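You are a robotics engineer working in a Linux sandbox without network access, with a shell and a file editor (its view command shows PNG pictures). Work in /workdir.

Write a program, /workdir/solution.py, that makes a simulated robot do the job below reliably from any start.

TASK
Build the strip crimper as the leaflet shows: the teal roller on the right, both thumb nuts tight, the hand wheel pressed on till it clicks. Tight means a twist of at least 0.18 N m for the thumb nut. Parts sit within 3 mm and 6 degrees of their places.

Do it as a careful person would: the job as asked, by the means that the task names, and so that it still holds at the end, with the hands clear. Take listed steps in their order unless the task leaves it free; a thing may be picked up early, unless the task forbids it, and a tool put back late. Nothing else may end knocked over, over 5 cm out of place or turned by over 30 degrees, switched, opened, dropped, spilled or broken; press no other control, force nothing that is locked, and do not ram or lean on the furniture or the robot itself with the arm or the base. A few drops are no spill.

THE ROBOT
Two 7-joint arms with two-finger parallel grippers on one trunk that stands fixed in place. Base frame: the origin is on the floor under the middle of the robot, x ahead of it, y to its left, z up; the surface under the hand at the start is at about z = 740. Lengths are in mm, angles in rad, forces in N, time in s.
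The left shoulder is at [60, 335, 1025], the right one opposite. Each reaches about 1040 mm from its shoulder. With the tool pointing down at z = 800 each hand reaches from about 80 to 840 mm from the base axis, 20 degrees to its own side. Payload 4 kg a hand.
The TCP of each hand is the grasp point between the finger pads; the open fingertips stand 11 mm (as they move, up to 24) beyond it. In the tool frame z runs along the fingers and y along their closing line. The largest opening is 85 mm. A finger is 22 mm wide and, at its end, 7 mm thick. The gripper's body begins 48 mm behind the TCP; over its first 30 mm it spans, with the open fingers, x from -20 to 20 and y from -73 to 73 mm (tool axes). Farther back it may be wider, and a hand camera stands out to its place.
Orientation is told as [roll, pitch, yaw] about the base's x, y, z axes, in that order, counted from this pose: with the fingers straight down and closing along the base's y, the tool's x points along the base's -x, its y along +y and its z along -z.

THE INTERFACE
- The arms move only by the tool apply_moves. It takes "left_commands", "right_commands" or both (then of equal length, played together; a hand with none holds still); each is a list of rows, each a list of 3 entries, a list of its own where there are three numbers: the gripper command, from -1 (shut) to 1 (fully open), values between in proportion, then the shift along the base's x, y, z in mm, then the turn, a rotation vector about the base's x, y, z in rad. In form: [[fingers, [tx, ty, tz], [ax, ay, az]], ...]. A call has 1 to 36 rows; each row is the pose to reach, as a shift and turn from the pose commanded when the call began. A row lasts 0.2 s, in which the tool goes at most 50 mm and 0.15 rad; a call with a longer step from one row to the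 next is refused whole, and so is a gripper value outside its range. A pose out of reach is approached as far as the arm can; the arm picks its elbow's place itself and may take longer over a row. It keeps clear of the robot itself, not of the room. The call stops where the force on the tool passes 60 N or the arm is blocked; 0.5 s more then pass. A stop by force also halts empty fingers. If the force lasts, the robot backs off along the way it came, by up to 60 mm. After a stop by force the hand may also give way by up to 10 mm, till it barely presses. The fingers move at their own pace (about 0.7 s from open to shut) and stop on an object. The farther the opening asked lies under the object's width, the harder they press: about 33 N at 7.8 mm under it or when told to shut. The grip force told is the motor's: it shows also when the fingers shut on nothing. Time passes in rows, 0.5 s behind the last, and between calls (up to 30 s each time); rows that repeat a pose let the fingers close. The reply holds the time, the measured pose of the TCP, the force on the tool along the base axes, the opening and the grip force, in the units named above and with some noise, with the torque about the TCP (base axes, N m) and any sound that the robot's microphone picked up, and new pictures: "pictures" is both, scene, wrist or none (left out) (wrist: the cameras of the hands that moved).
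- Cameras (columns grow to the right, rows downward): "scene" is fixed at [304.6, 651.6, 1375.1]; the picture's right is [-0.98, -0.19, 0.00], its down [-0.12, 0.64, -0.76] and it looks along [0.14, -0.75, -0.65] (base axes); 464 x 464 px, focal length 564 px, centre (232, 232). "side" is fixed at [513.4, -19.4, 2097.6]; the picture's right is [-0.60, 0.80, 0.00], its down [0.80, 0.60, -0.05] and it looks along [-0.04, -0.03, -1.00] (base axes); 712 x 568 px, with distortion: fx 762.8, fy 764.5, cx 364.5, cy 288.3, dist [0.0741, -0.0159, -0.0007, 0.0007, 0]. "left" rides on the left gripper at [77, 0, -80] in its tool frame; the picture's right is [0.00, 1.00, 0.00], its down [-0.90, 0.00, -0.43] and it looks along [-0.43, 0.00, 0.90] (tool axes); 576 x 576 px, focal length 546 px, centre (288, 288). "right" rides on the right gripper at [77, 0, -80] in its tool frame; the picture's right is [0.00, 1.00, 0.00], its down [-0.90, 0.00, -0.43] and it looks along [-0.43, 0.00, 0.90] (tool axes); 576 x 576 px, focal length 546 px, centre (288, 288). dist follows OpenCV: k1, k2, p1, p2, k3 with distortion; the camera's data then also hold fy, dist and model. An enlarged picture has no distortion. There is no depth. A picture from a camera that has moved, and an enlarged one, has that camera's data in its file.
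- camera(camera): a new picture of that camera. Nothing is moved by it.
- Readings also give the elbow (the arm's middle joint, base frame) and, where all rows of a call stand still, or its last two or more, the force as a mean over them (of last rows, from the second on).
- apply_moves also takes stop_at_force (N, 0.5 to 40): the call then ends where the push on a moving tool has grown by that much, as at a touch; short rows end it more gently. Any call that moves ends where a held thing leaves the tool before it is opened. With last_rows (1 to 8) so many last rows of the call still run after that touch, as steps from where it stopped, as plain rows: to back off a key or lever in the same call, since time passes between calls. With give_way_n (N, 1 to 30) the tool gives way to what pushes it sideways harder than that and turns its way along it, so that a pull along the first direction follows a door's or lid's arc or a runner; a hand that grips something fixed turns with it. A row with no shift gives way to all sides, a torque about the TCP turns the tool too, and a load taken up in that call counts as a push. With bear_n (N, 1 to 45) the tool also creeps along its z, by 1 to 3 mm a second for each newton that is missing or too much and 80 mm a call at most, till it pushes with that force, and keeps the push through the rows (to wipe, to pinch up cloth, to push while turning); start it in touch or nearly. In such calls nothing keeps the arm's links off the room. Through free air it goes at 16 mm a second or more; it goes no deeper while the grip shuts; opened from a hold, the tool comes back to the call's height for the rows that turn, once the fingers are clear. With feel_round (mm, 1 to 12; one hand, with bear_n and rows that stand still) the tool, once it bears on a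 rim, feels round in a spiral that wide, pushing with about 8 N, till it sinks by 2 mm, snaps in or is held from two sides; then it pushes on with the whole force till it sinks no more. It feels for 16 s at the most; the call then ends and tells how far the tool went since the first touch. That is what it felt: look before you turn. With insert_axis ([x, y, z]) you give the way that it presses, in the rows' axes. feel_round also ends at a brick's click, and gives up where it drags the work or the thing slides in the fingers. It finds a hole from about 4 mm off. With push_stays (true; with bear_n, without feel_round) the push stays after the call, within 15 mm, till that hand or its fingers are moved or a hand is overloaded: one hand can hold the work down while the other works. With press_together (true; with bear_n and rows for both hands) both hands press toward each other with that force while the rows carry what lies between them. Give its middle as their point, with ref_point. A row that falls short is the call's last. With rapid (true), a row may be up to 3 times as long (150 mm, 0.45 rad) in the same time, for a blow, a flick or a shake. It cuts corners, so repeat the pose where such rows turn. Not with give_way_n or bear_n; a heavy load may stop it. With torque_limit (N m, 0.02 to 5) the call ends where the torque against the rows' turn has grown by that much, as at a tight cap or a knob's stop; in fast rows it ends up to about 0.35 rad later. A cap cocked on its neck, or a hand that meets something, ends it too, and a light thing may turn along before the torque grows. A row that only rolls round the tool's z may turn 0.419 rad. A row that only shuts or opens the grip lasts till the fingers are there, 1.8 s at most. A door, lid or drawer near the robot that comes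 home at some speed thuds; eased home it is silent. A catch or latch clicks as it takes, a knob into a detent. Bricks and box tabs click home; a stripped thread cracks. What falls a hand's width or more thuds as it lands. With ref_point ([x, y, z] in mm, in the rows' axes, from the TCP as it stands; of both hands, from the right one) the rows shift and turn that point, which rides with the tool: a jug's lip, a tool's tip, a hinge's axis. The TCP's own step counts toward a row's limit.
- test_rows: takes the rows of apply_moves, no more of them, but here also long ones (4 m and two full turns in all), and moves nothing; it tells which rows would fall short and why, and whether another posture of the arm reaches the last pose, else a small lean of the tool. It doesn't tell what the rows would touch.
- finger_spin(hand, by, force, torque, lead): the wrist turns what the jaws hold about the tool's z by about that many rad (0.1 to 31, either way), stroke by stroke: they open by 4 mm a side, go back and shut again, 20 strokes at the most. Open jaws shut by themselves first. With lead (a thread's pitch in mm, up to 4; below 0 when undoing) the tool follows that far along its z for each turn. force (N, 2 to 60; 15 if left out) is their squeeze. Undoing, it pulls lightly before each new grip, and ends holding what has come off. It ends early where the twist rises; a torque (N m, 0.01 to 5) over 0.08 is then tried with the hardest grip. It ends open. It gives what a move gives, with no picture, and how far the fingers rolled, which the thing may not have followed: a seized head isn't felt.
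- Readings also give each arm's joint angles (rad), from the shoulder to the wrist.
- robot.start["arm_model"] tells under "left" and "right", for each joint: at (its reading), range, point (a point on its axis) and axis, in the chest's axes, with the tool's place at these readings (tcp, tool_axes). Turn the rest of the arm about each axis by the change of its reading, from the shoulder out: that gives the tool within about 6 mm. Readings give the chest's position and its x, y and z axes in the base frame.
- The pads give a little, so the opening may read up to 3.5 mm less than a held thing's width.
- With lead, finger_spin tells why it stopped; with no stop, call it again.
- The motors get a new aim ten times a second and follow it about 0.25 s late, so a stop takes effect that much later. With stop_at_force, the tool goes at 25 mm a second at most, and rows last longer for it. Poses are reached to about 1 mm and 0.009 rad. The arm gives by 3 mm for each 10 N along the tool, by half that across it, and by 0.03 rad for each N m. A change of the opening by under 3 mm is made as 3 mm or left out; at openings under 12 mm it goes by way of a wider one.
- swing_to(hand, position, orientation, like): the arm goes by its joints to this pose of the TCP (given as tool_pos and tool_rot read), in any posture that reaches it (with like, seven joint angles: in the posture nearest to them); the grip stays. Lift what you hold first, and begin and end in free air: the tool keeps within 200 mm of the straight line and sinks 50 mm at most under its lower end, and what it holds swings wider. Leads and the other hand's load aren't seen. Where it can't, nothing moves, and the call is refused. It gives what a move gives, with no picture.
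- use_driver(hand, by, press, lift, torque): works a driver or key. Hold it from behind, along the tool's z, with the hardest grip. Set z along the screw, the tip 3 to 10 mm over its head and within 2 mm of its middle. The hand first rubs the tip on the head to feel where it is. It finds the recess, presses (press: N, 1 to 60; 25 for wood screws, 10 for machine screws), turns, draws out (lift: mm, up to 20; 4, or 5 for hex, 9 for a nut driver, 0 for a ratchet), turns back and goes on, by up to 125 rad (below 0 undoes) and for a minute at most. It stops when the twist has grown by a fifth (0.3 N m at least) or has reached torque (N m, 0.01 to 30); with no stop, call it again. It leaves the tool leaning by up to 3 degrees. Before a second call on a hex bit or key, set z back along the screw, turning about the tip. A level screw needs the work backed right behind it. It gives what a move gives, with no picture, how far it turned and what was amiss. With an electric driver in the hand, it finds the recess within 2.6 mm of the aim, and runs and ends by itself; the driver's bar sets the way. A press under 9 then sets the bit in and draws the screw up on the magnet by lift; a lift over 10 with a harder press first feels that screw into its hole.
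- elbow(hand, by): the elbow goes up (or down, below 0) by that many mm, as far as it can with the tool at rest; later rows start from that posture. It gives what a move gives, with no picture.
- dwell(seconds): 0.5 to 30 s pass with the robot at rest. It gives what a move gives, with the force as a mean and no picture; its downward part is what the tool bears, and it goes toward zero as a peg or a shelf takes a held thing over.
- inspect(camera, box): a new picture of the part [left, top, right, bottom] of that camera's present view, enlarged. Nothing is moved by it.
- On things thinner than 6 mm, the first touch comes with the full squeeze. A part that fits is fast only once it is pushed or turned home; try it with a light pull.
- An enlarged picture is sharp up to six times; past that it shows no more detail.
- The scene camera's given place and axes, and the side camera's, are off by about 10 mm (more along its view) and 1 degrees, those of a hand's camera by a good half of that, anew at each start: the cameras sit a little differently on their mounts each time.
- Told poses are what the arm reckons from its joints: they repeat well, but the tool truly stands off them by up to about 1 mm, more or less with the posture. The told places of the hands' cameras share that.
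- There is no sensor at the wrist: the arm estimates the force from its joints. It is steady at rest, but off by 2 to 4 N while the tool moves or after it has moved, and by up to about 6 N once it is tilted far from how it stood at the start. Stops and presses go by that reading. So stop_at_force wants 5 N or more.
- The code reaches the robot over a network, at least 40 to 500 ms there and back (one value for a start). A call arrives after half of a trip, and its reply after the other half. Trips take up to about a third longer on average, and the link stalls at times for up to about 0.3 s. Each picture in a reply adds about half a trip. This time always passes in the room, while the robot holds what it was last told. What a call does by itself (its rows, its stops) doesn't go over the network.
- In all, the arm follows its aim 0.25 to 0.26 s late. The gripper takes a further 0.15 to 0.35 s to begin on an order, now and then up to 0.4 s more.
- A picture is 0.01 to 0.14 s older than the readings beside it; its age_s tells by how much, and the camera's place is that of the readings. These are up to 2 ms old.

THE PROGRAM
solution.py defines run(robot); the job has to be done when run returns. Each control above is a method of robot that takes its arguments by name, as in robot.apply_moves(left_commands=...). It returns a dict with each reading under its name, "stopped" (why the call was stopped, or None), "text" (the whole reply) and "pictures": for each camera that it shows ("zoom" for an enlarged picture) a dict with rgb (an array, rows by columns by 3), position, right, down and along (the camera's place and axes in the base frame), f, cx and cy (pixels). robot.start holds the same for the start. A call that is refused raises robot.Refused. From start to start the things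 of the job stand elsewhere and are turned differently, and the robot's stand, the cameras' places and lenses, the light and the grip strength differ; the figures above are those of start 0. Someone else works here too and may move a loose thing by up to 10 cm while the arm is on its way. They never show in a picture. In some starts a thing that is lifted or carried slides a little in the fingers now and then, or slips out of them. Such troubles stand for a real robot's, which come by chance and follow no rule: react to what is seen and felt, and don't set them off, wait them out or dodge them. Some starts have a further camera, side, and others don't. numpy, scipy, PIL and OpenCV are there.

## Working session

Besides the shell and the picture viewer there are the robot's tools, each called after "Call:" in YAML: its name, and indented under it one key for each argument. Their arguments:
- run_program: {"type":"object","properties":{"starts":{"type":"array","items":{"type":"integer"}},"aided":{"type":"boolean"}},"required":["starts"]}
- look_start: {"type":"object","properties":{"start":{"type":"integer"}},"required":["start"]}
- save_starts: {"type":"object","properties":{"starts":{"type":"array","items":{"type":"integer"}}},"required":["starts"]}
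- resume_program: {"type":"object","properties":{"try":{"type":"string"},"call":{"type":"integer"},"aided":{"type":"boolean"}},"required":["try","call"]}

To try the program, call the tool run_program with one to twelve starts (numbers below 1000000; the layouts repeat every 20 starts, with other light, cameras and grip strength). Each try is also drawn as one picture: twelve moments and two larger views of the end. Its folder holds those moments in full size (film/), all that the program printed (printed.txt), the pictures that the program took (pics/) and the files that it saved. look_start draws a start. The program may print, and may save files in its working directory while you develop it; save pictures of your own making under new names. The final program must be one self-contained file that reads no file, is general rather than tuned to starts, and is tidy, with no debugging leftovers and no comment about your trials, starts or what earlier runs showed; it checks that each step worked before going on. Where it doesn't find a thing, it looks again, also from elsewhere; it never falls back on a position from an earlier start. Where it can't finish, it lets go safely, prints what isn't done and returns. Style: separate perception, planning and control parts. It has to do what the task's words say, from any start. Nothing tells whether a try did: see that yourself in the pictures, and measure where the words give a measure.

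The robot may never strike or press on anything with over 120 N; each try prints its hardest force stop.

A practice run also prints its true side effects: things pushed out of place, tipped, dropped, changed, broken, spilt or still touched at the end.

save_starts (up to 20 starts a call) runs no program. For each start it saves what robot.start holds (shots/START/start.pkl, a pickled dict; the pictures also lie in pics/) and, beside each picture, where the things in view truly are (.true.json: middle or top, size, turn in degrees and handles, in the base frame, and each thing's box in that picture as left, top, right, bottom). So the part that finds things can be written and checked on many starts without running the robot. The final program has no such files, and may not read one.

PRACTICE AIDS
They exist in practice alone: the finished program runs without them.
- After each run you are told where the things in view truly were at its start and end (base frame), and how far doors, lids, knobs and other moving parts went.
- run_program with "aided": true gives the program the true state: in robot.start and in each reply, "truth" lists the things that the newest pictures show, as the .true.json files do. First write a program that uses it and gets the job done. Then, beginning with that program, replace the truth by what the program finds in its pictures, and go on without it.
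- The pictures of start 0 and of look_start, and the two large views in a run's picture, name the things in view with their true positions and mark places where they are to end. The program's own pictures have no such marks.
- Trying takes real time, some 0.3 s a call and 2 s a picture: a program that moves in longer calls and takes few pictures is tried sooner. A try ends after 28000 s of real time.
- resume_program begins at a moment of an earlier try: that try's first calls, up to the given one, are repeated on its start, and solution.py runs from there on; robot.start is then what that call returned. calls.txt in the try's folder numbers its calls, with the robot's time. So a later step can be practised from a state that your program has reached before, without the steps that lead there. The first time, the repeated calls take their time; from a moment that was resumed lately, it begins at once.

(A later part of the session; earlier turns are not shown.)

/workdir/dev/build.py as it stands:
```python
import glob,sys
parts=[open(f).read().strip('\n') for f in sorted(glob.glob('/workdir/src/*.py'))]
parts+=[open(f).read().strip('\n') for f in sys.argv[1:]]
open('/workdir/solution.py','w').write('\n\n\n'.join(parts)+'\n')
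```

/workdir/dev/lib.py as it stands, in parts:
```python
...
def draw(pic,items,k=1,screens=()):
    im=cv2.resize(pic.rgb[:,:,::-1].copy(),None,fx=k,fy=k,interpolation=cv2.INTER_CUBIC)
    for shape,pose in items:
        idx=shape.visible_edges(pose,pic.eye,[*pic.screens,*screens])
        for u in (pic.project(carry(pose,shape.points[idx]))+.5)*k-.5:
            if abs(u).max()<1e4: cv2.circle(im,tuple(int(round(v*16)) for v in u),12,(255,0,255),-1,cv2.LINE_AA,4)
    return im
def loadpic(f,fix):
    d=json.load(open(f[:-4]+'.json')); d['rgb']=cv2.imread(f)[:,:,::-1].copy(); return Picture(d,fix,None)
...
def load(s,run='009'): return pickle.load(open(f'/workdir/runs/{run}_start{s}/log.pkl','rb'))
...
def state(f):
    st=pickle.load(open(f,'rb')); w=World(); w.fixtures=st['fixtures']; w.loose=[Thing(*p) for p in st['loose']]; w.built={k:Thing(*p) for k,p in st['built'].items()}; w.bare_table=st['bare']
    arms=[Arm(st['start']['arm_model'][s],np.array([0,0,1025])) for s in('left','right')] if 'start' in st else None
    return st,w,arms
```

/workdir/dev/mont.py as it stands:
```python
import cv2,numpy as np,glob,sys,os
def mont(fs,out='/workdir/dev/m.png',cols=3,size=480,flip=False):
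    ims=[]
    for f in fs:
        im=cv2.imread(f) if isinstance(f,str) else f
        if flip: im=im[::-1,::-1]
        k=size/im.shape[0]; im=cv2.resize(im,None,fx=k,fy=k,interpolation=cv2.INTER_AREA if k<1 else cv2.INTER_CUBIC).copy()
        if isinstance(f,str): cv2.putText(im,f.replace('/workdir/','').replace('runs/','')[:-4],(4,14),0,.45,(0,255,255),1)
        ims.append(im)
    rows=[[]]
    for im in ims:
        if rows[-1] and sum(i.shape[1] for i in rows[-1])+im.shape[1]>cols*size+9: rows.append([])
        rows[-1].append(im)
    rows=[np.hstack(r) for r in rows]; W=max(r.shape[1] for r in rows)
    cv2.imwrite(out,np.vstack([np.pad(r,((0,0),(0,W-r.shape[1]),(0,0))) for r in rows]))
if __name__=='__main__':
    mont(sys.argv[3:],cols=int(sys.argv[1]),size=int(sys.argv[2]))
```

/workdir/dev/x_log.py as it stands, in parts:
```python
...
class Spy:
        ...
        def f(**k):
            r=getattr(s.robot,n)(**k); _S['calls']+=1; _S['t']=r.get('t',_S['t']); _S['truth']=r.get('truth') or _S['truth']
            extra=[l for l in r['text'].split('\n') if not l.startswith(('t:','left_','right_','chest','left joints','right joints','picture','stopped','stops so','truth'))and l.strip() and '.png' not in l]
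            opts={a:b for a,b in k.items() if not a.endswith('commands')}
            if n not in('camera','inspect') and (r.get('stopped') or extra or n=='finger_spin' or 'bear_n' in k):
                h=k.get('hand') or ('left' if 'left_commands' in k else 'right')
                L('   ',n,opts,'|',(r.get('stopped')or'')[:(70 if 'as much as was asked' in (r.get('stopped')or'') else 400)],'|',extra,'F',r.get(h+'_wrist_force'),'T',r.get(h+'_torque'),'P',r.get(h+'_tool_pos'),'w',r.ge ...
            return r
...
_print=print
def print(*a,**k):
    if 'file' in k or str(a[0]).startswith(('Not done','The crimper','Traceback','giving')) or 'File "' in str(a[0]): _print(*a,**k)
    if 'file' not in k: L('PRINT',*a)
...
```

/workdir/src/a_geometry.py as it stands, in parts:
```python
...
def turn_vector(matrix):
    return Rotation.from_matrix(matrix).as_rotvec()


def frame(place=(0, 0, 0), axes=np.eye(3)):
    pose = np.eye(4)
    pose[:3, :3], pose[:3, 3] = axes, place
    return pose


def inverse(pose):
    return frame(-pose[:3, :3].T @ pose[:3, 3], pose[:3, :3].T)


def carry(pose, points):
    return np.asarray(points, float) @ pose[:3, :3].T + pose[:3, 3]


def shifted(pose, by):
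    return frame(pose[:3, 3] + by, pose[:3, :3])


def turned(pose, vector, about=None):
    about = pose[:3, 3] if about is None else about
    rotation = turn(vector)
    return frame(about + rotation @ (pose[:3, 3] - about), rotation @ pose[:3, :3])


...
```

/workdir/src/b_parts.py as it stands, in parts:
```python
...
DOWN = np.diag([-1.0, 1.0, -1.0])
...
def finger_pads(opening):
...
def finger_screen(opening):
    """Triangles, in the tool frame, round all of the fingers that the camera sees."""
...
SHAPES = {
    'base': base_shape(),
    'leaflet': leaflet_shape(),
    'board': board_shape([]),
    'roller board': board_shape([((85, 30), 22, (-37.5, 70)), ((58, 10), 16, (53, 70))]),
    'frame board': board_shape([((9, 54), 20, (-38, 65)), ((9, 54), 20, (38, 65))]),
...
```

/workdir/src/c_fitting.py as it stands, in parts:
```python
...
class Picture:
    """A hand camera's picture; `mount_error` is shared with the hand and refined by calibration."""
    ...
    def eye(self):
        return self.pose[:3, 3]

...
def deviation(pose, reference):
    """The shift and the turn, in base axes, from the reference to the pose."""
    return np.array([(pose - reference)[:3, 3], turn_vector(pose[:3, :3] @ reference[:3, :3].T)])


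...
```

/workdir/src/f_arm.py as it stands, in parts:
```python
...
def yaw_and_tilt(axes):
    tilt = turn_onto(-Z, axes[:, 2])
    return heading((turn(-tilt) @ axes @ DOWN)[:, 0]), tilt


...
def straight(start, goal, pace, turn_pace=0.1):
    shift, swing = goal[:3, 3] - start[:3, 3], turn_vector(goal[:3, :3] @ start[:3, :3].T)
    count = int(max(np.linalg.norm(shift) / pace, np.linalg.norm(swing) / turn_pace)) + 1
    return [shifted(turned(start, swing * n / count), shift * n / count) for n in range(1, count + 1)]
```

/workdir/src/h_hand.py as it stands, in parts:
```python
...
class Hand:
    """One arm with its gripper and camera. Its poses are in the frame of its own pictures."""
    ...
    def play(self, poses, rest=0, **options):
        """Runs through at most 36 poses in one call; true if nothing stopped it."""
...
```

```bash
cd /workdir; for s in 21 33 26 28 23 32 34 35; do echo == $s; grep -E "refined" runs/016_start$s/log.txt | cut -c1-120;  grep -E "PRINT|DROPPED" runs/016_start$s/log.txt | cut -c1-130 | sed 's/^\[[0-9]* [0-9]*s\] //' | uniq -c | head -14; grep "=====" runs/016_start$s/log.txt | tail -1; done
```

```text
== 21
[56 96s] refined True [-3.   5.4 -5.6] [ 0.19 -0.17 -0.24]
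[67 130s] refined True [-4.7  5.5  4.5] [-0.75 -0.46  0.39]
      1 DROPPED pin at [470. 340. 838.]
      1 PRINT left axle pin: test drop
      3 PRINT left spacer: the spacer is no longer where it was
     10 PRINT right spacer: no spacer was found
      1 PRINT top plate: the top plate is not on its seat
     12 PRINT right thumb nut: no nut was found
      1 PRINT giving up on the right thumb nut
      1 PRINT Not done: right thumb nut, hand wheel
[2106 3394s] ===== right thumb nut rss 360
== 33
[50 84s] refined True [-0.6 -0.4  3.6] [0.16 0.06 0.14]
[70 120s] refined True [-2.6  3.6  0.3] [ 0.17  0.17 -0.29]
      1 DROPPED pin at [571. 188. 838.]
      1 PRINT left axle pin: test drop
      6 PRINT right axle pin: no pin was found
      1 DROPPED washer at [479. -62. 831.]
      1 PRINT right washer: test drop
     11 PRINT right washer: the left arm fell short
      1 PRINT giving up on the right washer
     12 PRINT way out: the left arm fell short
      1 PRINT giving up on the way out
      1 PRINT Not done: right washer, yellow roller, teal roller, far strip guide, near strip guide, left spacer, right spacer
[741 1116s] ===== right washer rss 341
== 26
[54 109s] refined True [-4.3  2.3  6. ] [0.24 0.29 0.19]
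[73 151s] refined True [-8.7  0.4 -3.9] [ 0.82 -0.35 -0.13]
      1 DROPPED pin at [525. 138. 853.]
      1 PRINT right axle pin: test drop
      1 DROPPED washer at [509. -76. 833.]
      1 PRINT left washer: test drop
      1 PRINT right spacer: the spacer is no longer where it was
      1 DROPPED plate at [ 515. -431.  802.]
      1 PRINT top plate: test drop
      1 PRINT top plate: the right arm was stopped: stopped in row 6 (right hand): the held thing left the tool; the commanded
      1 PRINT left thumb nut: the right arm was stopped: stopped in row 7 (right hand): the held thing left the tool; the comm
     12 PRINT right thumb nut: the nut cannot be gripped where it lies
      1 PRINT giving up on the right thumb nut
      1 PRINT Not done: right thumb nut, hand wheel
[1136 2300s] ===== right thumb nut rss 425
== 28
[52 87s] refined True [-1.9 -2.4 -7.4] [ 0.37  0.28 -0.48]
[71 122s] refined True [-3.7 -4.  -3.6] [-0.43 -0.2  -0.01]
      1 DROPPED pin at [512. 111. 852.]
      1 PRINT right axle pin: test drop
     11 PRINT right axle pin: no pin was found
      1 PRINT giving up on the right axle pin
      1 PRINT Not done: right axle pin, left washer, right washer, yellow roller, teal roller, far strip guide, near strip gui
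[793 1187s] ===== right axle pin rss 344
== 23
[51 96s] refined True [-3.2 -1.2 -1.1] [-0.03 -0.06  0.27]
[70 136s] refined True [ 0.6  2.1 -8.6] [-0.13  0.53  0.53]
      1 DROPPED guide at [520. -65. 847.]
      1 PRINT far strip guide: test drop
      1 PRINT near strip guide: the left arm was stopped: stopped in row 4 (left hand): the held thing left the tool; the comma
      1 PRINT right thumb nut: the right arm was stopped: stopped in row 6 (right hand): the held thing left the tool; the com
      1 PRINT right thumb nut: the right arm was stopped: stopped in row 7 (right hand): the held thing left the tool; the com
     10 PRINT right thumb nut: the nut cannot be gripped where it lies
      1 PRINT giving up on the right thumb nut
      1 PRINT Not done: right thumb nut, hand wheel
[1035 2033s] ===== right thumb nut rss 419
== 32
[57 109s] refined True [ 1.8 -0.7  0.6] [-0.27  0.46 -0.38]
[69 131s] refined True [-2.3  0.2 -8.9] [-0.23  0.05 -0.4 ]
      1 DROPPED washer at [493.  41. 833.]
      1 PRINT right washer: test drop
     11 PRINT right washer: no washer was found
      1 PRINT giving up on the right washer
      1 PRINT Not done: right washer, yellow roller, teal roller, far strip guide, near strip guide, left spacer, right spacer
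[646 1096s] ===== right washer rss 336
== 34
[50 92s] refined True [ -0.7   0.4 -12.4] [0.08 0.02 0.21]
[70 130s] refined True [-3.7 -3.6  7.2] [-0.49 -0.49  0.28]
      1 DROPPED pin at [569.  -6. 852.]
      1 PRINT left axle pin: test drop
      1 PRINT right axle pin: the pin cannot be gripped where it lies
      1 PRINT right axle pin: no pin was found
      1 PRINT right axle pin: the pin cannot be gripped where it lies
      2 PRINT right axle pin: no pin was found
      1 PRINT right axle pin: the pin is no longer where it was
      4 PRINT right axle pin: the pin cannot be gripped where it lies
      1 PRINT right axle pin: the pin is no longer where it was
      1 PRINT right axle pin: the pin cannot be gripped where it lies
      1 PRINT giving up on the right axle pin
      1 PRINT Not done: right axle pin, left washer, right washer, yellow roller, teal roller, far strip guide, near strip gui
[767 1252s] ===== right axle pin rss 388
== 35
[82 131s] refined True [-4.3  2.2  3.8] [0.08 0.15 0.36]
[93 151s] refined True [ 5.8 -4.7  1.3] [-0.01 -0.03 -0.14]
      2 PRINT left axle pin: the right arm fell short
      7 PRINT left spacer: the right arm fell short
      1 DROPPED spacer at [ 495. -415. 1028.]
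      1 PRINT left spacer: test drop
      4 PRINT left spacer: the right arm fell short
      1 PRINT giving up on the left spacer
      1 PRINT way out: the right arm fell short
      1 PRINT Not done: left spacer, right spacer, top plate, left thumb nut, right thumb nut, hand wheel
[577 990s] ===== left spacer rss 326
```

```bash
cd /workdir; grep -E "mount|flat|refined|part " runs/016_start21/log.txt | head -60 | cut -c1-130 | grep -v "flat 0.[0-3]" | awk 'NR<4 || /refined/ || /part/ || (NR>18 && NR<40)' | head -44
```

```text
[3 4s] mount 0.84 59.1
[7 10s] mount 0.82 59.1
[56 96s]   flat 0.82 [399.93 279.2 ]
[56 96s] refined True [-3.   5.4 -5.6] [ 0.19 -0.17 -0.24]
[67 130s] refined True [-4.7  5.5  4.5] [-0.75 -0.46  0.39]
[76 150s] d004 part teal roller 0.72 [411.6 212.  770.2] tilt 0.1 ERR [-0.4  0.  -0.8] truetilt 0
[81 159s] d005 part plate 0.88 [ 463.9 -228.7  760.7] tilt 1.1 ERR [-1.1  1.3 -1.3] truetilt 0
[85 166s] d006 part guide 0.68 [240.3 -27.8 756.8] tilt 0.8 ERR [-1.7  0.2 -2.2] truetilt 0
[91 178s] d007 part guide 0.62 [329.4 329.4 766.4] tilt 0.6 ERR [-0.6 -0.6 -0.6] truetilt 0
[99 190s] d008 part wheel 0.54 [ 354.4 -288.1  754.4] tilt 2.9 ERR [-0.6 -0.1 -4.6] truetilt 0
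[105 203s] d009 part yellow roller 0.84 [583.2 361.8 749.9] tilt 0.1 ERR [-0.8 -0.2 -1.1] truetilt 0
[110 211s] d010 part nut 0.80 [241.  -86.  744.8] tilt 1.0 ERR [-1.   1.  -1.2] truetilt 0
[115 217s] d011 part nut 0.15 [ 236.6 -151.9  760.5] tilt 92.2 ERR [ 3.6  7.1 14.5] truetilt 0
[122 229s] d012 part washer 0.76 [469.4 245.4 757.8] tilt 0.5 ERR [-0.6 -0.6 -0.2] truetilt 0
[126 234s] d013 part washer 0.78 [469.5 207.6 757.1] tilt 0.6 ERR [-0.5 -0.4 -0.9] truetilt 0
[131 242s] d014 part spacer 0.61 [ 603.5 -262.3  751.4] tilt 0.6 ERR [-0.5  1.7 -1.6] truetilt 0
[135 246s] d015 part spacer 0.60 [ 394.  -213.3  759.4] tilt 0.7 ERR [-1.   1.7 -1.6] truetilt 0
[140 254s] d016 part pin 0.80 [469.7 339.6 771.4] tilt 0.2 ERR [-0.3 -0.4 -0.6] truetilt 0
[144 259s] d017 part pin 0.79 [469.6 295.  770.8] tilt 0.2 ERR [-0.4  0.  -1.2] truetilt 0
[197 338s] d021 part teal roller 0.74 [411.7 211.8 770.5] tilt 0.1 ERR [-0.3 -0.2 -0.5] truetilt 0
[202 347s] d022 part plate 0.87 [ 463.8 -228.7  760.3] tilt 1.1 ERR [-1.2  1.3 -1.7] truetilt 0
[206 353s] d023 part guide 0.70 [240.2 -27.4 757. ] tilt 1.1 ERR [-1.8  0.6 -2. ] truetilt 0
[212 364s] d024 part guide 0.63 [329.5 329.3 766.7] tilt 0.6 ERR [-0.5 -0.7 -0.3] truetilt 0
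[219 375s] d025 part wheel 0.51 [ 354.2 -288.2  754. ] tilt 2.7 ERR [-0.8 -0.2 -5. ] truetilt 0
[226 390s] d026 part yellow roller 0.83 [583.4 361.8 750.2] tilt 0.1 ERR [-0.6 -0.2 -0.8] truetilt 0
[231 398s] d027 part nut 0.79 [240.7 -85.9 745.3] tilt 0.9 ERR [-1.3  1.1 -0.7] truetilt 0
[236 405s] d028 part nut 0.13 [ 237.7 -154.1  761.7] tilt 92.2 ERR [ 4.7  4.9 15.7] truetilt 0
[242 416s] d029 part washer 0.80 [469.6 245.8 757.3] tilt 0.5 ERR [-0.4 -0.2 -0.7] truetilt 0
[246 421s] d030 part washer 0.79 [469.5 207.6 757.3] tilt 0.5 ERR [-0.5 -0.4 -0.7] truetilt 0
[251 429s] d031 part spacer 0.60 [ 603.5 -262.4  751.2] tilt 0.6 ERR [-0.5  1.6 -1.8] truetilt 0
[255 435s] d032 part spacer 0.04 [331.6 -30.1 776.8] tilt 64.3 ERR [-63.4 184.9  15.8] truetilt 0
[259 442s] d033 part spacer 0.70 [ 394.  -213.4  759.6] tilt 0.6 ERR [-1.   1.6 -1.4] truetilt 0
[264 450s] d034 part pin 0.80 [469.5 339.3 771. ] tilt 0.2 ERR [-0.5 -0.7 -1. ] truetilt 0
[268 454s] d035 part pin 0.66 [469.4 294.2 771.9] tilt 0.2 ERR [-0.6 -0.8 -0.1] truetilt 0
[522 898s] d103 part nut 0.16 [ 236.5 -152.3  759.7] tilt 92.4 ERR [ 3.5  6.7 13.7] truetilt 0
[527 908s] d104 part spacer 0.22 [ 600.9 -261.3  755.8] tilt 56.4 ERR [-3.1  2.7  2.8] truetilt 0
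[533 917s] d105 part spacer 0.00 [ 346.  -331.1  758.5] tilt 0.0 ERR [ -49.  -116.1   -2.5] truetilt 0
[537 924s] d106 part spacer 0.00 [ 336.9 -126.2  758.5] tilt 0.0 ERR [-58.1  88.8  -2.5] truetilt 0
[544 938s] d107 part spacer 0.00 [433.2  79.4 758.5] tilt 0.0 ERR [ 38.2 294.4  -2.5] truetilt 0
[550 949s] d108 part spacer 0.00 [ 288.9 -201.5  758.5] tilt 0.0 ERR [-106.1   13.5   -2.5] truetilt 0
[597 1017s] d112 part nut 0.14 [ 237.5 -154.3  760.8] tilt 92.1 ERR [ 4.5  4.7 14.8] truetilt 0
[602 1024s] d113 part spacer 0.67 [ 396.1 -213.4  759.9] tilt 1.1 ERR [ 1.1  1.6 -1.1] truetilt 0
[609 1033s] d114 part spacer 0.00 [ 619.7 -158.3  758.5] tilt 0.0 ERR [ 15.7 105.7   5.5] truetilt 0
[613 1039s] d115 part spacer 0.00 [ 511.9 -243.9  758.5] tilt 0.0 ERR [-92.1  20.1   5.5] truetilt 0
```

```bash
cd /workdir; python - <<'E'
import json,glob
for d in sorted(glob.glob('runs/01[56]_start*')):
    print(d[5:],*[{k:v for k,v in json.load(open(f'{d}/pics/000_{h}.json')).items() if k not in('position','right','down','along','age_s','camera','name')} for h in('left','right')])
E
cat runs/016_start21/pics/008_zoom.json; echo; grep -E "flat" runs/016_start21/log.txt | grep "^\[67" | cut -c1-80| tail -12; python dev/mont.py 1 500 runs/016_start21/d011*.jpg runs/016_start21/d008*.jpg
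```

```text
015_start20 {'f': 546.2, 'cx': 288.0, 'cy': 288.0} {'f': 546.2, 'cx': 288.0, 'cy': 288.0}
015_start21 {'f': 546.2, 'cx': 288.0, 'cy': 288.0} {'f': 546.2, 'cx': 288.0, 'cy': 288.0}
015_start22 {'f': 546.2, 'cx': 288.0, 'cy': 288.0} {'f': 546.2, 'cx': 288.0, 'cy': 288.0}
015_start24 {'f': 546.2, 'cx': 288.0, 'cy': 288.0} {'f': 546.2, 'cx': 288.0, 'cy': 288.0}
015_start25 {'f': 546.2, 'cx': 288.0, 'cy': 288.0} {'f': 546.2, 'cx': 288.0, 'cy': 288.0}
015_start26 {'f': 546.2, 'cx': 288.0, 'cy': 288.0} {'f': 546.2, 'cx': 288.0, 'cy': 288.0}
015_start27 {'f': 546.2, 'cx': 288.0, 'cy': 288.0} {'f': 546.2, 'cx': 288.0, 'cy': 288.0}
015_start28 {'f': 546.2, 'cx': 288.0, 'cy': 288.0} {'f': 546.2, 'cx': 288.0, 'cy': 288.0}
015_start29 {'f': 546.2, 'cx': 288.0, 'cy': 288.0} {'f': 546.2, 'cx': 288.0, 'cy': 288.0}
015_start30 {'f': 546.2, 'cx': 288.0, 'cy': 288.0} {'f': 546.2, 'cx': 288.0, 'cy': 288.0}
015_start31 {'f': 546.2, 'cx': 288.0, 'cy': 288.0} {'f': 546.2, 'cx': 288.0, 'cy': 288.0}
015_start33 {'f': 546.2, 'cx': 288.0, 'cy': 288.0} {'f': 546.2, 'cx': 288.0, 'cy': 288.0}
016_start21 {'f': 546.2, 'cx': 288.0, 'cy': 288.0} {'f': 546.2, 'cx': 288.0, 'cy': 288.0}
016_start23 {'f': 546.2, 'cx': 288.0, 'cy': 288.0} {'f': 546.2, 'cx': 288.0, 'cy': 288.0}
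016_start26 {'f': 546.2, 'cx': 288.0, 'cy': 288.0} {'f': 546.2, 'cx': 288.0, 'cy': 288.0}
016_start28 {'f': 546.2, 'cx': 288.0, 'cy': 288.0} {'f': 546.2, 'cx': 288.0, 'cy': 288.0}
016_start32 {'f': 546.2, 'cx': 288.0, 'cy': 288.0} {'f': 546.2, 'cx': 288.0, 'cy': 288.0}
016_start33 {'f': 546.2, 'cx': 288.0, 'cy': 288.0} {'f': 546.2, 'cx': 288.0, 'cy': 288.0}
016_start34 {'f': 546.2, 'cx': 288.0, 'cy': 288.0} {'f': 546.2, 'cx': 288.0, 'cy': 288.0}
016_start35 {'f': 546.2, 'cx': 288.0, 'cy': 288.0} {'f': 546.2, 'cx': 288.0, 'cy': 288.0}
{"position": [313.9, -335.0, 1137.9], "right": [0.5669, 0.8238, 0.0012], "down": [0.7439, -0.5125, 0.4289], "along": [0.3539, -0.2423, -0.9034], "f": 569.9, "cx": 288.0, "cy": 275.5, "age_s": 0.132}
[67 130s]   flat 0.55 [ 396.84 -226.84]
[67 130s]   flat 0.40 [ 403.59 -228.7 ]
[67 130s]   flat 0.44 [ 398.84 -234.  ]
[67 130s]   flat 0.61 [ 400.51 -229.7 ]
[67 130s]   flat 0.45 [ 400.03 -229.97]
[67 130s]   flat 0.45 [ 399.53 -229.4 ]
```

View /workdir/dev/m.png

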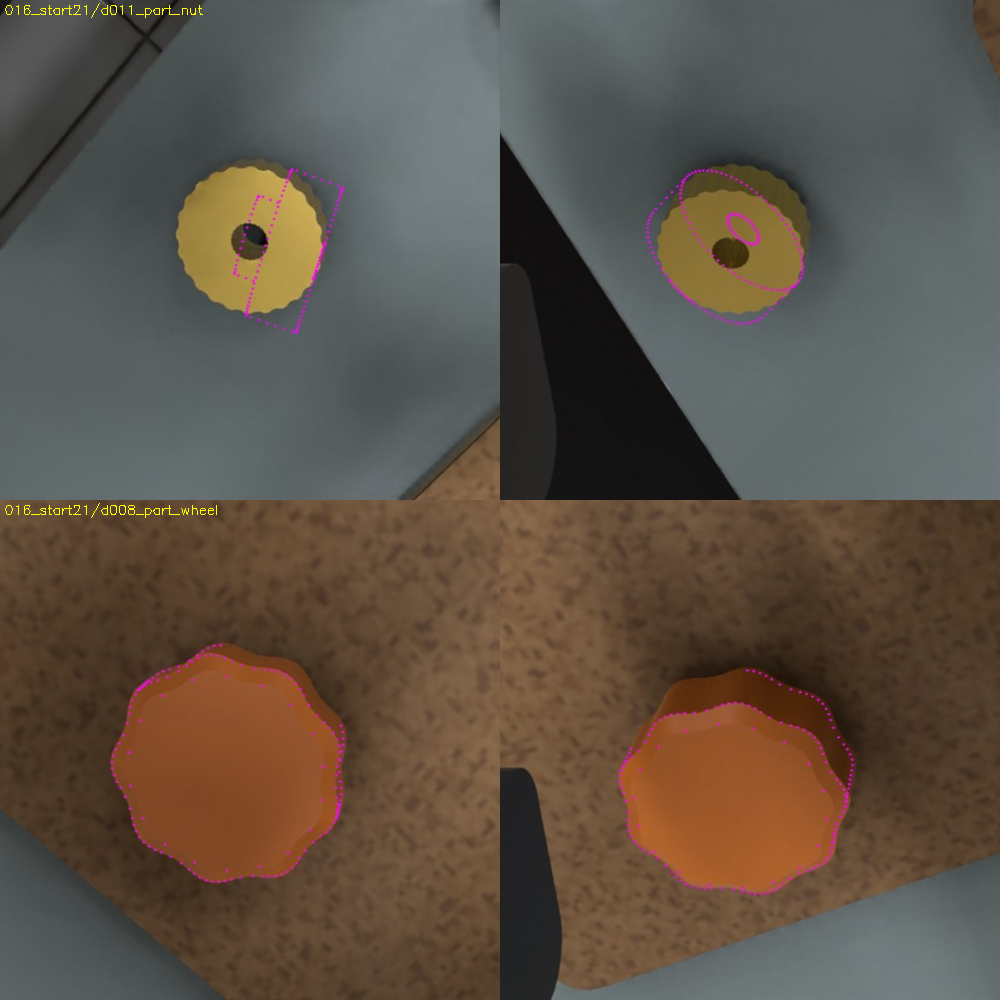

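```bash
cd /workdir/dev; ls ../runs/016_start21/pics | sed -n 9,70p | grep png | tr '\n' ' '; cat > t22.py <<'E'
from lib import *
R='/workdir/runs/016_start21/'
st,w,arms=state(sorted(glob.glob(R+'state_*.pkl'),key=lambda f:int(f.split('_')[-1][:-4]))[1])
err=st['hands'][1]['mount_error'].copy()
fs=sorted(glob.glob(R+'pics/*_right.png')); print(fs[:12])
P=[loadpic(f,err) for f in fs[7:10]]
for p in P: p.screens=[carry(p.tool,finger_screen(85))]; print(p.tool[:3,3],yaw_and_tilt(p.tool[:3,:3]))
pose=w.fixtures['frame board']; sh=SHAPES['frame board']
Z0=loadpic(R+'pics/008_zoom.png',err)
ims=[draw(p,[(sh,pose),(finger_pads(85.2),p.tool)]) for p in P]+[draw(Z0,[(finger_pads(59.3),Z0.tool)])]
cv2.imwrite('m.png',np.vstack([np.hstack(ims[:2]),np.hstack(ims[2:])]))
E
python t22.py
```

```text
003_zoom.png 008_zoom.png 019_right.png 021_right.png 023_right.png 027_right.png 029_right.png 032_right.png 039_left.png 042_left.png 044_left.png 046_left.png 049_left.png 051_left.png 059_left.png 064_left.png 069_left.png 073_right.png 078_right.png 083_right.png 092_zoom.png 094_zoom.png 098_zoom.png 1002_zoom.png 100_zoom.png 1014_right.png 1016_right.png 1019_right.png 1021_right.png 1023_right.png 1025_right.png ['/workdir/runs/016_start21/pics/000_right.png', '/workdir/runs/016_start21/pics/019_right.png', '/workdir/runs/016_start21/pics/021_right.png', '/workdir/runs/016_start21/pics/023_right.png', '/workdir/runs/016_start21/pics/027_right.png', '/workdir/runs/016_start21/pics/029_right.png', '/workdir/runs/016_start21/pics/032_right.png', '/workdir/runs/016_start21/pics/073_right.png', '/workdir/runs/016_start21/pics/078_right.png', '/workdir/runs/016_start21/pics/083_right.png', '/workdir/runs/016_start21/pics/1014_right.png', '/workdir/runs/016_start21/pics/1016_right.png']
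[ 396.148 -225.623 1018.685] (-0.787304288632129, array([ 0., -0.,  0.]))
[ 403.847 -228.348 1019.588] (-2.879500822995317, array([-0.001,  0.004,  0.   ]))
[ 399.004 -233.453 1019.842] (1.303905589118811, array([ 0.001,  0.001, -0.   ]))
```

View /workdir/dev/m.png

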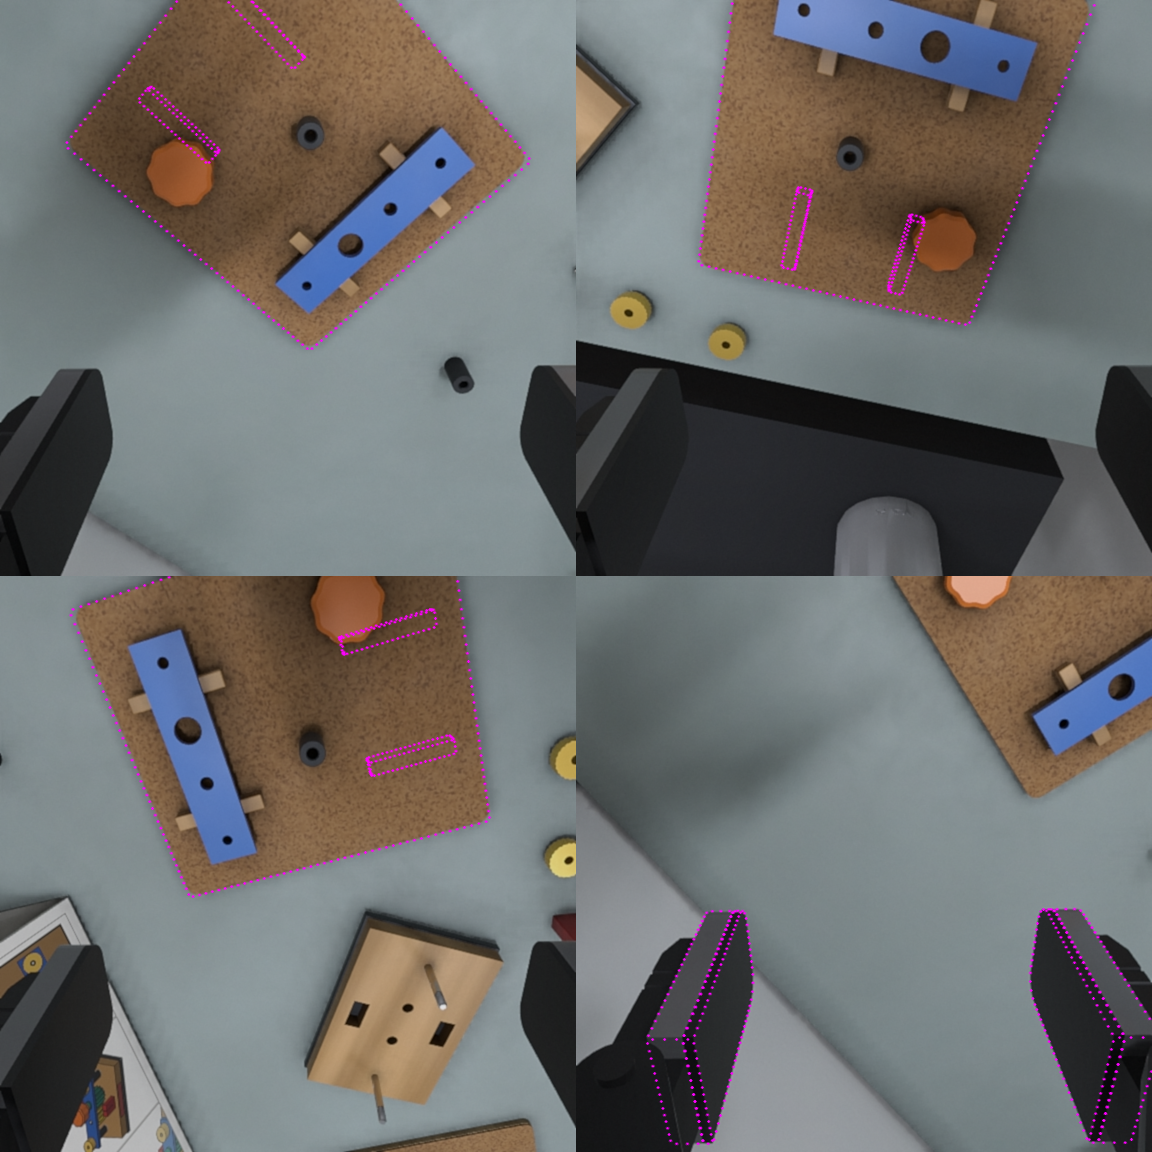

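```bash
cd /workdir/dev; cat > t23.py <<'E'
from lib import *
for f in sorted(glob.glob('/workdir/shots/*/start.pkl'))[:22]:
    s=pickle.load(open(f,'rb')); out=[]
    for h in('left','right'):
        axes=Rotation.from_euler('xyz',s[h+'_tool_rot']).as_matrix()@DOWN
        p=Picture(s['pictures'][h],np.eye(4),None); d=inverse(frame(s[h+'_tool_pos'],axes))@p.tool
        out+=[d[:3,3].round(1),np.degrees(turn_vector(d[:3,:3])).round(1)]
    print(f.split('/')[-2],*out)
for R in ('016_start21','016_start33','016_start35','016_start26'):
  st=pickle.load(open(sorted(glob.glob(f'/workdir/runs/{R}/state_*.pkl'),key=lambda f:int(f.split('_')[-1][:-4]))[1],'rb'))
  print(R);print(np.array(st['hands'][1]['offsets'])[1:12,:3].round(1).T)
E
python t23.py; cat ../runs/016_start21/pics/000_right.json
```

```text
0 [ 0.5 -0.6 -0.1] [ 0.   0.  -0.1] [ 0.3 -0.9 -0.2] [ 0.  -0.  -0.2]
1 [-0.4 -0.1 -0. ] [ 0.1 -0.  -0. ] [-1.2  0.1 -0.5] [ 0.  -0.1  0.1]
10 [0.  0.8 0. ] [ 0.  -0.1  0.1] [ 0.3  0.7 -0.3] [-0. -0.  0.]
11 [-0.1 -0.9  0.2] [ 0.1  0.  -0.1] [-0.6 -1.2  0.5] [ 0.1 -0.   0. ]
12 [-0.8 -0.6 -0. ] [ 0.1 -0.   0. ] [-1.2 -0.6  0.1] [0.1 0.  0.1]
13 [0.7 0.6 0.1] [-0.  -0.1  0. ] [1.  0.5 0. ] [-0.1 -0.  -0. ]
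14 [ 0.9  0.5 -0.2] [ 0. -0. -0.] [ 1.4  0.3 -0.3] [-0.  -0.1 -0. ]
15 [ 0.8 -0.1 -0.2] [-0.1 -0.   0. ] [ 0.7 -0.7  0.1] [-0.1 -0.1 -0. ]
16 [-0.6  0.3 -0. ] [-0.1 -0.   0.1] [-0.7  0.8 -0.1] [-0.1 -0.   0.1]
17 [ 0.7 -0.1  0. ] [ 0.1 -0.  -0.1] [ 0.8 -0.9 -0.2] [ 0.1 -0.1 -0.1]
18 [-0.6 -0.4  0.1] [-0.   0.1  0. ] [-1.1 -0.1 -0.1] [-0.   0.1  0. ]
19 [-0.1  1.3 -0.1] [-0.1  0.  -0. ] [ 0.3  1.4 -0.1] [-0.1 -0.1 -0. ]
2 [ 0.7 -0.8 -0. ] [0.1 0.1 0.1] [ 0.8 -1.3 -0.1] [0.1 0.  0.1]
3 [-0.7 -0.4  0.1] [0.  0.  0.1] [-1.3 -0.2 -0.1] [ 0. -0.  0.]
4 [0.9 0.4 0.1] [-0.1 -0.   0. ] [1.4 0.3 0. ] [-0.1 -0.  -0. ]
5 [1.2 0.2 0.1] [0.1 0.  0.1] [ 0.9 -0.2 -0.1] [ 0.1 -0.   0.1]
6 [ 0.6 -0.5 -0.2] [-0. -0. -0.] [ 0.7 -1.2 -0.4] [-0. -0.  0.]
7 [ 0.3 -0.8  0. ] [0.1 0.  0.1] [-0.3 -0.8 -0. ] [-0.  -0.1  0. ]
8 [-0.5  0.  -0. ] [ 0.1 -0.  -0.1] [-1.   0.3 -0. ] [ 0.   0.1 -0.1]
9 [-1.1  0.2  0. ] [-0.1  0.1 -0. ] [-1.2  0.5 -0. ] [0.  0.  0.1]
016_start21
[[-2.9 -4.1 -3.5 -3.4 -3.9 -3.6 -3.  -2.6  4.5 -0.4 -2.4]
 [ 1.6 -0.8 -0.8 -0.2 -0.1  1.2  1.4  2.   0.3 -4.9  2.2]
 [-2.1 -0.7 -2.1 -2.2 -0.6 -0.5 -2.1 -2.4 -1.8 -1.8 -2. ]]
016_start33
[[ 0.9  1.2  1.3  1.3  1.2  1.5  1.2  1.5  0.9  1.4  1.1]
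 [ 0.5  0.3  0.2  0.6  0.4  0.3  0.5  0.3  0.5  0.5  0.3]
 [-0.2 -0.1  0.1 -0.1  0.2  0.2  0.1  0.3  0.1  0.5  0. ]]
016_start35
[[-1.1 -0.7]
 [-0.2 -0.1]
 [ 0.2  0.2]]
016_start26
[[ 0.4  0.5  0.4  0.4  0.3  0.6 -0.   0.3 -0.1  0.3  0.2]
 [-1.2 -1.4 -1.6 -1.4 -1.6 -1.1 -1.2 -1.4 -1.1 -1.  -1.2]
 [-0.3  0.2 -0.1  0.2 -0.  -0.1  0.1  0.2  0.   0.   0.1]]
{"position": [419.9, -211.8, 1105.3], "right": [-0.0014, 1.0, 0.0017], "down": [0.9024, 0.0006, 0.431], "along": [0.431, 0.0021, -0.9024], "f": 546.2, "cx": 288.0, "cy": 288.0, "age_s": 0.12}
```

```bash
cd /workdir/dev; cat > t23.py <<'E'
from lib import *
seen=set()
for R in sorted(glob.glob('/workdir/runs/01[56]_start*')):
  n=R.split('start')[-1]
  if n in seen: continue
  seen.add(n)
  st=pickle.load(open(sorted(glob.glob(f'{R}/state_*.pkl'),key=lambda f:int(f.split('_')[-1][:-4]))[-1],'rb'))
  print(n,*[(np.mean(h['offsets'][1:],0)[:3].round(1),np.std(h['offsets'][1:],0)[:3].round(1),np.degrees(np.std(h['offsets'][1:],0)[3:]).round(2)) for h in st['hands']])
E
python t23.py; grep -n "" ../runs/016_start21/calls.txt | head -3
```

```text
20 (array([-0.4, -0.9,  0.1]), array([0.2, 0.2, 0.2]), array([0.04, 0.05, 0.03])) (array([-0.2, -1.6,  0.1]), array([0.2, 0.2, 0.2]), array([0.04, 0.05, 0.04]))
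21 (array([ 0.3, -0.6,  0.1]), array([0.2, 0.2, 0.2]), array([0.04, 0.05, 0.05])) (array([-1.2,  0.9, -1.8]), array([2.6, 2.3, 0.6]), array([0.04, 0.05, 0.04]))
22 (array([0. , 0.9, 0.1]), array([0.2, 0.2, 0.2]), array([0.04, 0.05, 0.03])) (array([-0.4,  1.1,  0.1]), array([0.2, 0.2, 0.2]), array([0.04, 0.04, 0.03]))
24 (array([-0.2,  0.9, -0. ]), array([0.2, 0.2, 0.2]), array([0.04, 0.04, 0.04])) (array([-0.4,  1.1,  0.1]), array([0.2, 0.2, 0.2]), array([0.04, 0.04, 0.04]))
25 (array([0.5, 0.8, 0.1]), array([0.3, 0.2, 0.2]), array([0.08, 0.05, 0.03])) (array([0.4, 1.2, 0.1]), array([0.2, 0.2, 0.2]), array([0.04, 0.05, 0.04]))
26 (array([-0. , -0.9,  0. ]), array([0., 0., 0.]), array([0., 0., 0.])) (array([ 0.3, -1.3, -0.2]), array([0., 0., 0.]), array([0., 0., 0.]))
27 (array([0.9, 0.1, 0.2]), array([0.2, 0.2, 0.2]), array([0.04, 0.04, 0.03])) (array([ 1.1,  1. , -0.7]), array([1. , 0.6, 0.3]), array([0.04, 0.05, 0.04]))
28 (array([-0.8, -0.2, -0. ]), array([0., 0., 0.]), array([0., 0., 0.])) (array([-0.5, -0.9, -0. ]), array([0., 0., 0.]), array([0., 0., 0.]))
29 (array([ 0.6, -0.1,  0.1]), array([0.2, 0.2, 0.2]), array([0.04, 0.04, 0.04])) (array([ 1. , -0.1,  0.1]), array([0.2, 0.2, 0.2]), array([0.04, 0.03, 0.03]))
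30 (array([-0.9,  0.2,  0. ]), array([0.2, 0.2, 0.2]), array([0.04, 0.04, 0.04])) (array([-1.3, -0.2,  0.1]), array([0.2, 0.2, 0.2]), array([0.04, 0.04, 0.04]))
31 (array([-0. , -0.6,  0.1]), array([0.2, 0.2, 0.2]), array([0.04, 0.05, 0.04])) (array([ 0.2, -1.2,  0. ]), array([0.2, 0.2, 0.2]), array([0.04, 0.05, 0.05]))
33 (array([1. , 0.1, 0.1]), array([0.2, 0.2, 0.2]), array([0.03, 0.04, 0.04])) (array([1.3, 0.5, 0.1]), array([0.2, 0.2, 0.2]), array([0.04, 0.04, 0.04]))
23 (array([-0.6,  0.4,  0.1]), array([0.2, 0.2, 0.2]), array([0.04, 0.04, 0.04])) (array([-1. ,  0.2,  0.1]), array([0.2, 0.2, 0.2]), array([0.05, 0.04, 0.04]))
32 (array([ 0.3, -0.9,  0.1]), array([0.2, 0.2, 0.2]), array([0.04, 0.04, 0.05])) (array([ 0.8, -1.2,  0.1]), array([0.2, 0.2, 0.2]), array([0.04, 0.04, 0.04]))
34 (array([ 0.9, -0.1,  0.1]), array([0.2, 0.2, 0.2]), array([0.04, 0.04, 0.04])) (array([ 1.3,  0.1, -0. ]), array([0.2, 0.2, 0.2]), array([0.04, 0.04, 0.04]))
35 (array([-0.7,  0.2,  0. ]), array([0.2, 0.2, 0.2]), array([0.04, 0.04, 0.04])) (array([-0.9, -0.2,  0. ]), array([0.2, 0.2, 0.2]), array([0.04, 0.04, 0.03]))
1:1 2.3 s apply_moves
2:2 4.1 s apply_moves
3:3 4.2 s inspect
```

Call:
save_starts:
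  starts: [21,41,61]

```text
shots/21: start.pkl, pics/000_scene.true.json, pics/000_right.true.json, pics/000_left.true.json, pics/000_side.true.json
shots/41: start.pkl, pics/000_scene.true.json, pics/000_right.true.json, pics/000_left.true.json, pics/000_side.true.json
shots/61: start.pkl, pics/000_scene.true.json, pics/000_right.true.json, pics/000_left.true.json, pics/000_side.true.json
```

```bash
cd /workdir/dev; cat > t24.py <<'E'
from lib import *
for n in (1,21,41,61):
    s=pickle.load(open(f'/workdir/shots/{n}/start.pkl','rb')); out=[]
    for h in('left','right'):
        axes=Rotation.from_euler('xyz',s[h+'_tool_rot']).as_matrix()@DOWN
        p=Picture(s['pictures'][h],np.eye(4),None); d=inverse(frame(s[h+'_tool_pos'],axes))@p.tool
        out+=[d[:3,3].round(1),np.degrees(turn_vector(d[:3,:3])).round(1), np.array(s['arm_model'][h]['tcp'])+s['chest position']-np.array(s[h+'_tool_pos'])]
    print(n,*out)
R='/workdir/runs/016_start21'
st=pickle.load(open(sorted(glob.glob(f'{R}/state_*.pkl'),key=lambda f:int(f.split('_')[-1][:-4]))[1],'rb'))
print(np.array(st['hands'][1]['offsets'])[:30,:3].round(1).T)
R='/workdir/runs/015_start27'
st=pickle.load(open(sorted(glob.glob(f'{R}/state_*.pkl'),key=lambda f:int(f.split('_')[-1][:-4]))[-1],'rb'))
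print(np.array(st['hands'][1]['offsets'])[:30,:3].round(1).T)
E
python t24.py; cat ../shots/21/pics/000_right.json
```

```text
1 [-0.4 -0.1 -0. ] [ 0.1 -0.  -0. ] [-0.2  0.   0.2] [-1.2  0.1 -0.5] [ 0.  -0.1  0.1] [-0.1  0.1  0.3]
21 [-0.5 -0.4  0. ] [-0. -0. -0.] [-0.1  0.1 -0. ] [ 3.8 -0.9  2.4] [ 0.   0.  -0.1] [-0.3  0.1 -0.2]
41 [ 0.9 -0.6  0.1] [ 0.1  0.  -0. ] [-0.2 -0.3  0. ] [ 0.9 -1.  -0. ] [ 0. -0.  0.] [-0.3 -0.2  0.1]
61 [-0.2 -0.8  0. ] [ 0.1 -0.   0. ] [-0.1 -0.   0.3] [-0.3 -1.5 -0.2] [0.1 0.  0.1] [-0.2 -0.1  0.3]
[[ 0.  -2.9 -4.1 -3.5 -3.4 -3.9 -3.6 -3.  -2.6  4.5 -0.4 -2.4 -2.3 -2.  -2.2 -2.1  2.3 -2.4 -2.4 -2.6  2.3 -2.5 -2.4 -2.4 -2.3]
 [ 0.   1.6 -0.8 -0.8 -0.2 -0.1  1.2  1.4  2.   0.3 -4.9  2.2  2.3  1.9  2.1  2.1  3.3  2.1  2.1  2.5  3.   1.9  2.1  2.3  2.4]
 [ 0.  -2.1 -0.7 -2.1 -2.2 -0.6 -0.5 -2.1 -2.4 -1.8 -1.8 -2.  -2.  -1.7 -2.2 -2.1 -2.2 -2.  -2.3 -2.  -1.9 -1.7 -2.1 -2.  -2.3]]
[[ 0.   0.1 -0.1  0.  -0.1  0.  -0.1  0.3  0.3  0.1  0.4  0.5  0.1  0.2  0.3  0.3  0.6  0.6 -0.3 -0.5  0.3 -0.2 -0.1 -0.1 -0.3  0.1  0.1  0.2 -0.1  0.3]
 [ 0.   1.1  0.7  0.1  0.7  0.7  0.9  0.8  1.7  1.4  1.4  1.1  1.3  1.1  1.1  1.2  1.1  1.4  0.4  0.2  1.   0.9  1.2  0.9  0.9  0.5  0.6  1.   0.9  0.9]
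 [ 0.  -0.7 -0.1 -1.  -0.6 -0.2 -0.3 -0.8 -0.6 -0.6 -1.  -0.8 -0.6 -1.  -0.8 -0.6 -0.5 -0.9 -0.3 -0.4 -0.8 -0.2 -0.6 -0.9 -0.3 -0.7 -0.9 -0.4 -0.4 -0.3]]
{"position": [419.9, -211.8, 1105.3], "right": [-0.0014, 1.0, 0.0017], "down": [0.9024, 0.0006, 0.431], "along": [0.431, 0.0021, -0.9024], "f": 546.2, "cx": 288.0, "cy": 288.0, "age_s": 0.12}
```

```bash
cd /workdir; cat > dev/x_probe.py <<'E'
def run(robot):
    h=Hand(robot,'right')
    def pose(r): return frame(r['right_tool_pos'],Rotation.from_euler('xyz',r['right_tool_rot']).as_matrix()@DOWN)
    r=robot.camera(camera='right'); _print([k for k in r])
    for step in ((0,0,0),(30,20,-10),(-20,10,5)):
        h.play(straight(h.aim,turned(shifted(h.aim,step),0.2*Z),10),1)
        R=[h.reading]; C=[]
        for i in range(6):
            r=robot.inspect(camera='right',box=[200,200,300,300]); C.append(Picture(r['pictures']['zoom'],np.eye(4),None).tool)
            R.append(pose(r if 'right_tool_pos' in r else robot.dwell(seconds=0.5)))
        for A in (R,C): _print((np.array([deviation(a,A[-1]).ravel() for a in A])*[1,1,1,57,57,57]).round(2).T)
E
python dev/build.py dev/x_log.py dev/x_probe.py
```

```text
(no output)
```

Call:
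run_program:
  starts: [21]
  aided: true

```text
start 21: the program ran to its end; ended at 28 s after 40 calls; force stops 0; side effects: none; picture: runs/018_start21/film.png
truly, at the start (base frame, mm): crimper base middle [385.0, 16.0, 775.0], turned -122.0 degrees; axle pin middle [470.0, 340.0, 772.0], turned -90.0 degrees; thick washer middle [470.0, 246.0, 758.0], turned -90.0 degrees; spacer middle [604.0, -264.0, 753.0], turned -10.0 degrees; slotted strip guide middle [330.0, 330.0, 767.0], turned -90.0 degrees; axle pin middle [470.0, 295.0, 772.0], turned -90.0 degrees; thick washer middle [470.0, 208.0, 758.0], turned -90.0 degrees; spacer middle [395.0, -215.0, 761.0], turned -90.0 degrees; slotted strip guide middle [242.0, -28.0, 759.0], turned 170.0 degrees; short fluted roller middle [584.0, 362.0, 751.0], turned 58.0 degrees; necked fluted roller middle [412.0, 212.0, 771.0], turned -47.0 degrees; top plate middle [465.0, -230.0, 762.0], turned -90.0 degrees; thumb nut middle [242.0, -87.0, 746.0], turned 129.0 degrees; thumb nut middle [233.0, -159.0, 746.0], turned 172.0 degrees; hand wheel middle [355.0, -288.0, 759.0], turned -90.0 degrees; board of rollers middle [400.0, 280.0, 751.0], turned -90.0 degrees
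truly, at the end (base frame, mm): crimper base middle [385.0, 16.0, 775.0], turned -122.0 degrees; axle pin middle [470.0, 340.0, 772.0], turned -90.0 degrees; thick washer middle [470.0, 246.0, 758.0], turned -90.0 degrees; spacer middle [604.0, -264.0, 753.0], turned -10.0 degrees; slotted strip guide middle [330.0, 330.0, 767.0], turned -90.0 degrees; axle pin middle [470.0, 295.0, 772.0], turned -90.0 degrees; thick washer middle [470.0, 208.0, 758.0], turned -90.0 degrees; spacer middle [395.0, -215.0, 761.0], turned -90.0 degrees; slotted strip guide middle [242.0, -28.0, 759.0], turned 170.0 degrees; short fluted roller middle [584.0, 362.0, 751.0], turned 58.0 degrees; necked fluted roller middle [412.0, 212.0, 771.0], turned -47.0 degrees; top plate middle [465.0, -230.0, 762.0], turned -90.0 degrees; thumb nut middle [242.0, -87.0, 746.0], turned 129.0 degrees; thumb nut middle [233.0, -159.0, 746.0], turned 172.0 degrees; hand wheel middle [355.0, -288.0, 759.0], turned -90.0 degrees; board of rollers middle [400.0, 280.0, 751.0], turned -90.0 degrees
['stopped', 'text', 'taken', 'truth', 'pictures']
[[ 0.1  0.   0.   0.   0.   0.   0. ]
 [ 0.   0.   0.   0.   0.   0.   0. ]
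 [-0.1  0.1  0.   0.   0.   0.   0. ]
 [ 0.   0.   0.   0.   0.   0.   0. ]
 [ 0.   0.   0.   0.   0.   0.   0. ]
 [ 0.   0.   0.   0.   0.   0.   0. ]]
[[ 0.08  0.   -0.   -0.    0.    0.  ]
 [ 0.05 -0.    0.    0.    0.    0.  ]
 [-0.11  0.1   0.    0.    0.    0.  ]
 [ 0.01  0.    0.    0.    0.    0.  ]
 [ 0.01  0.    0.    0.    0.    0.  ]
 [ 0.03 -0.   -0.   -0.    0.    0.  ]]
[[ 0.1   0.    0.    0.    0.    0.    0.  ]
 [ 0.1   0.    0.    0.    0.    0.    0.  ]
 [-0.3   0.    0.    0.    0.    0.    0.  ]
 [ 0.   -0.1   0.   -0.1   0.   -0.1   0.  ]
 [ 0.   -0.04  0.   -0.04  0.   -0.04  0.  ]
 [ 0.    0.    0.    0.    0.    0.    0.  ]]
[[ 0.05  0.01  0.    0.    0.    0.  ]
 [ 0.03 -0.    0.    0.    0.    0.  ]
 [-0.13  0.11  0.    0.    0.    0.  ]
 [ 0.   -0.   -0.   -0.   -0.   -0.  ]
 [ 0.03 -0.01  0.    0.    0.    0.  ]
 [ 0.03  0.    0.    0.    0.    0.  ]]
[[-0.2   0.    0.    0.    0.    0.    0.  ]
 [ 0.    0.    0.    0.    0.    0.    0.  ]
 [ 0.1  -0.1   0.    0.    0.    0.    0.  ]
 [ 0.    0.    0.    0.    0.    0.    0.  ]
 [-0.    0.    0.    0.    0.    0.    0.  ]
 [ 0.11  0.    0.    0.    0.    0.    0.  ]]
[[-0.18 -0.   -0.1  -0.1  -0.1   0.  ]
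 [ 0.01 -0.11  0.    0.    0.    0.  ]
 [ 0.12 -0.01  0.    0.    0.    0.  ]
 [-0.01 -0.   -0.   -0.   -0.   -0.  ]
 [-0.02  0.01  0.    0.    0.    0.  ]
 [ 0.02 -0.01 -0.   -0.   -0.   -0.  ]]
```

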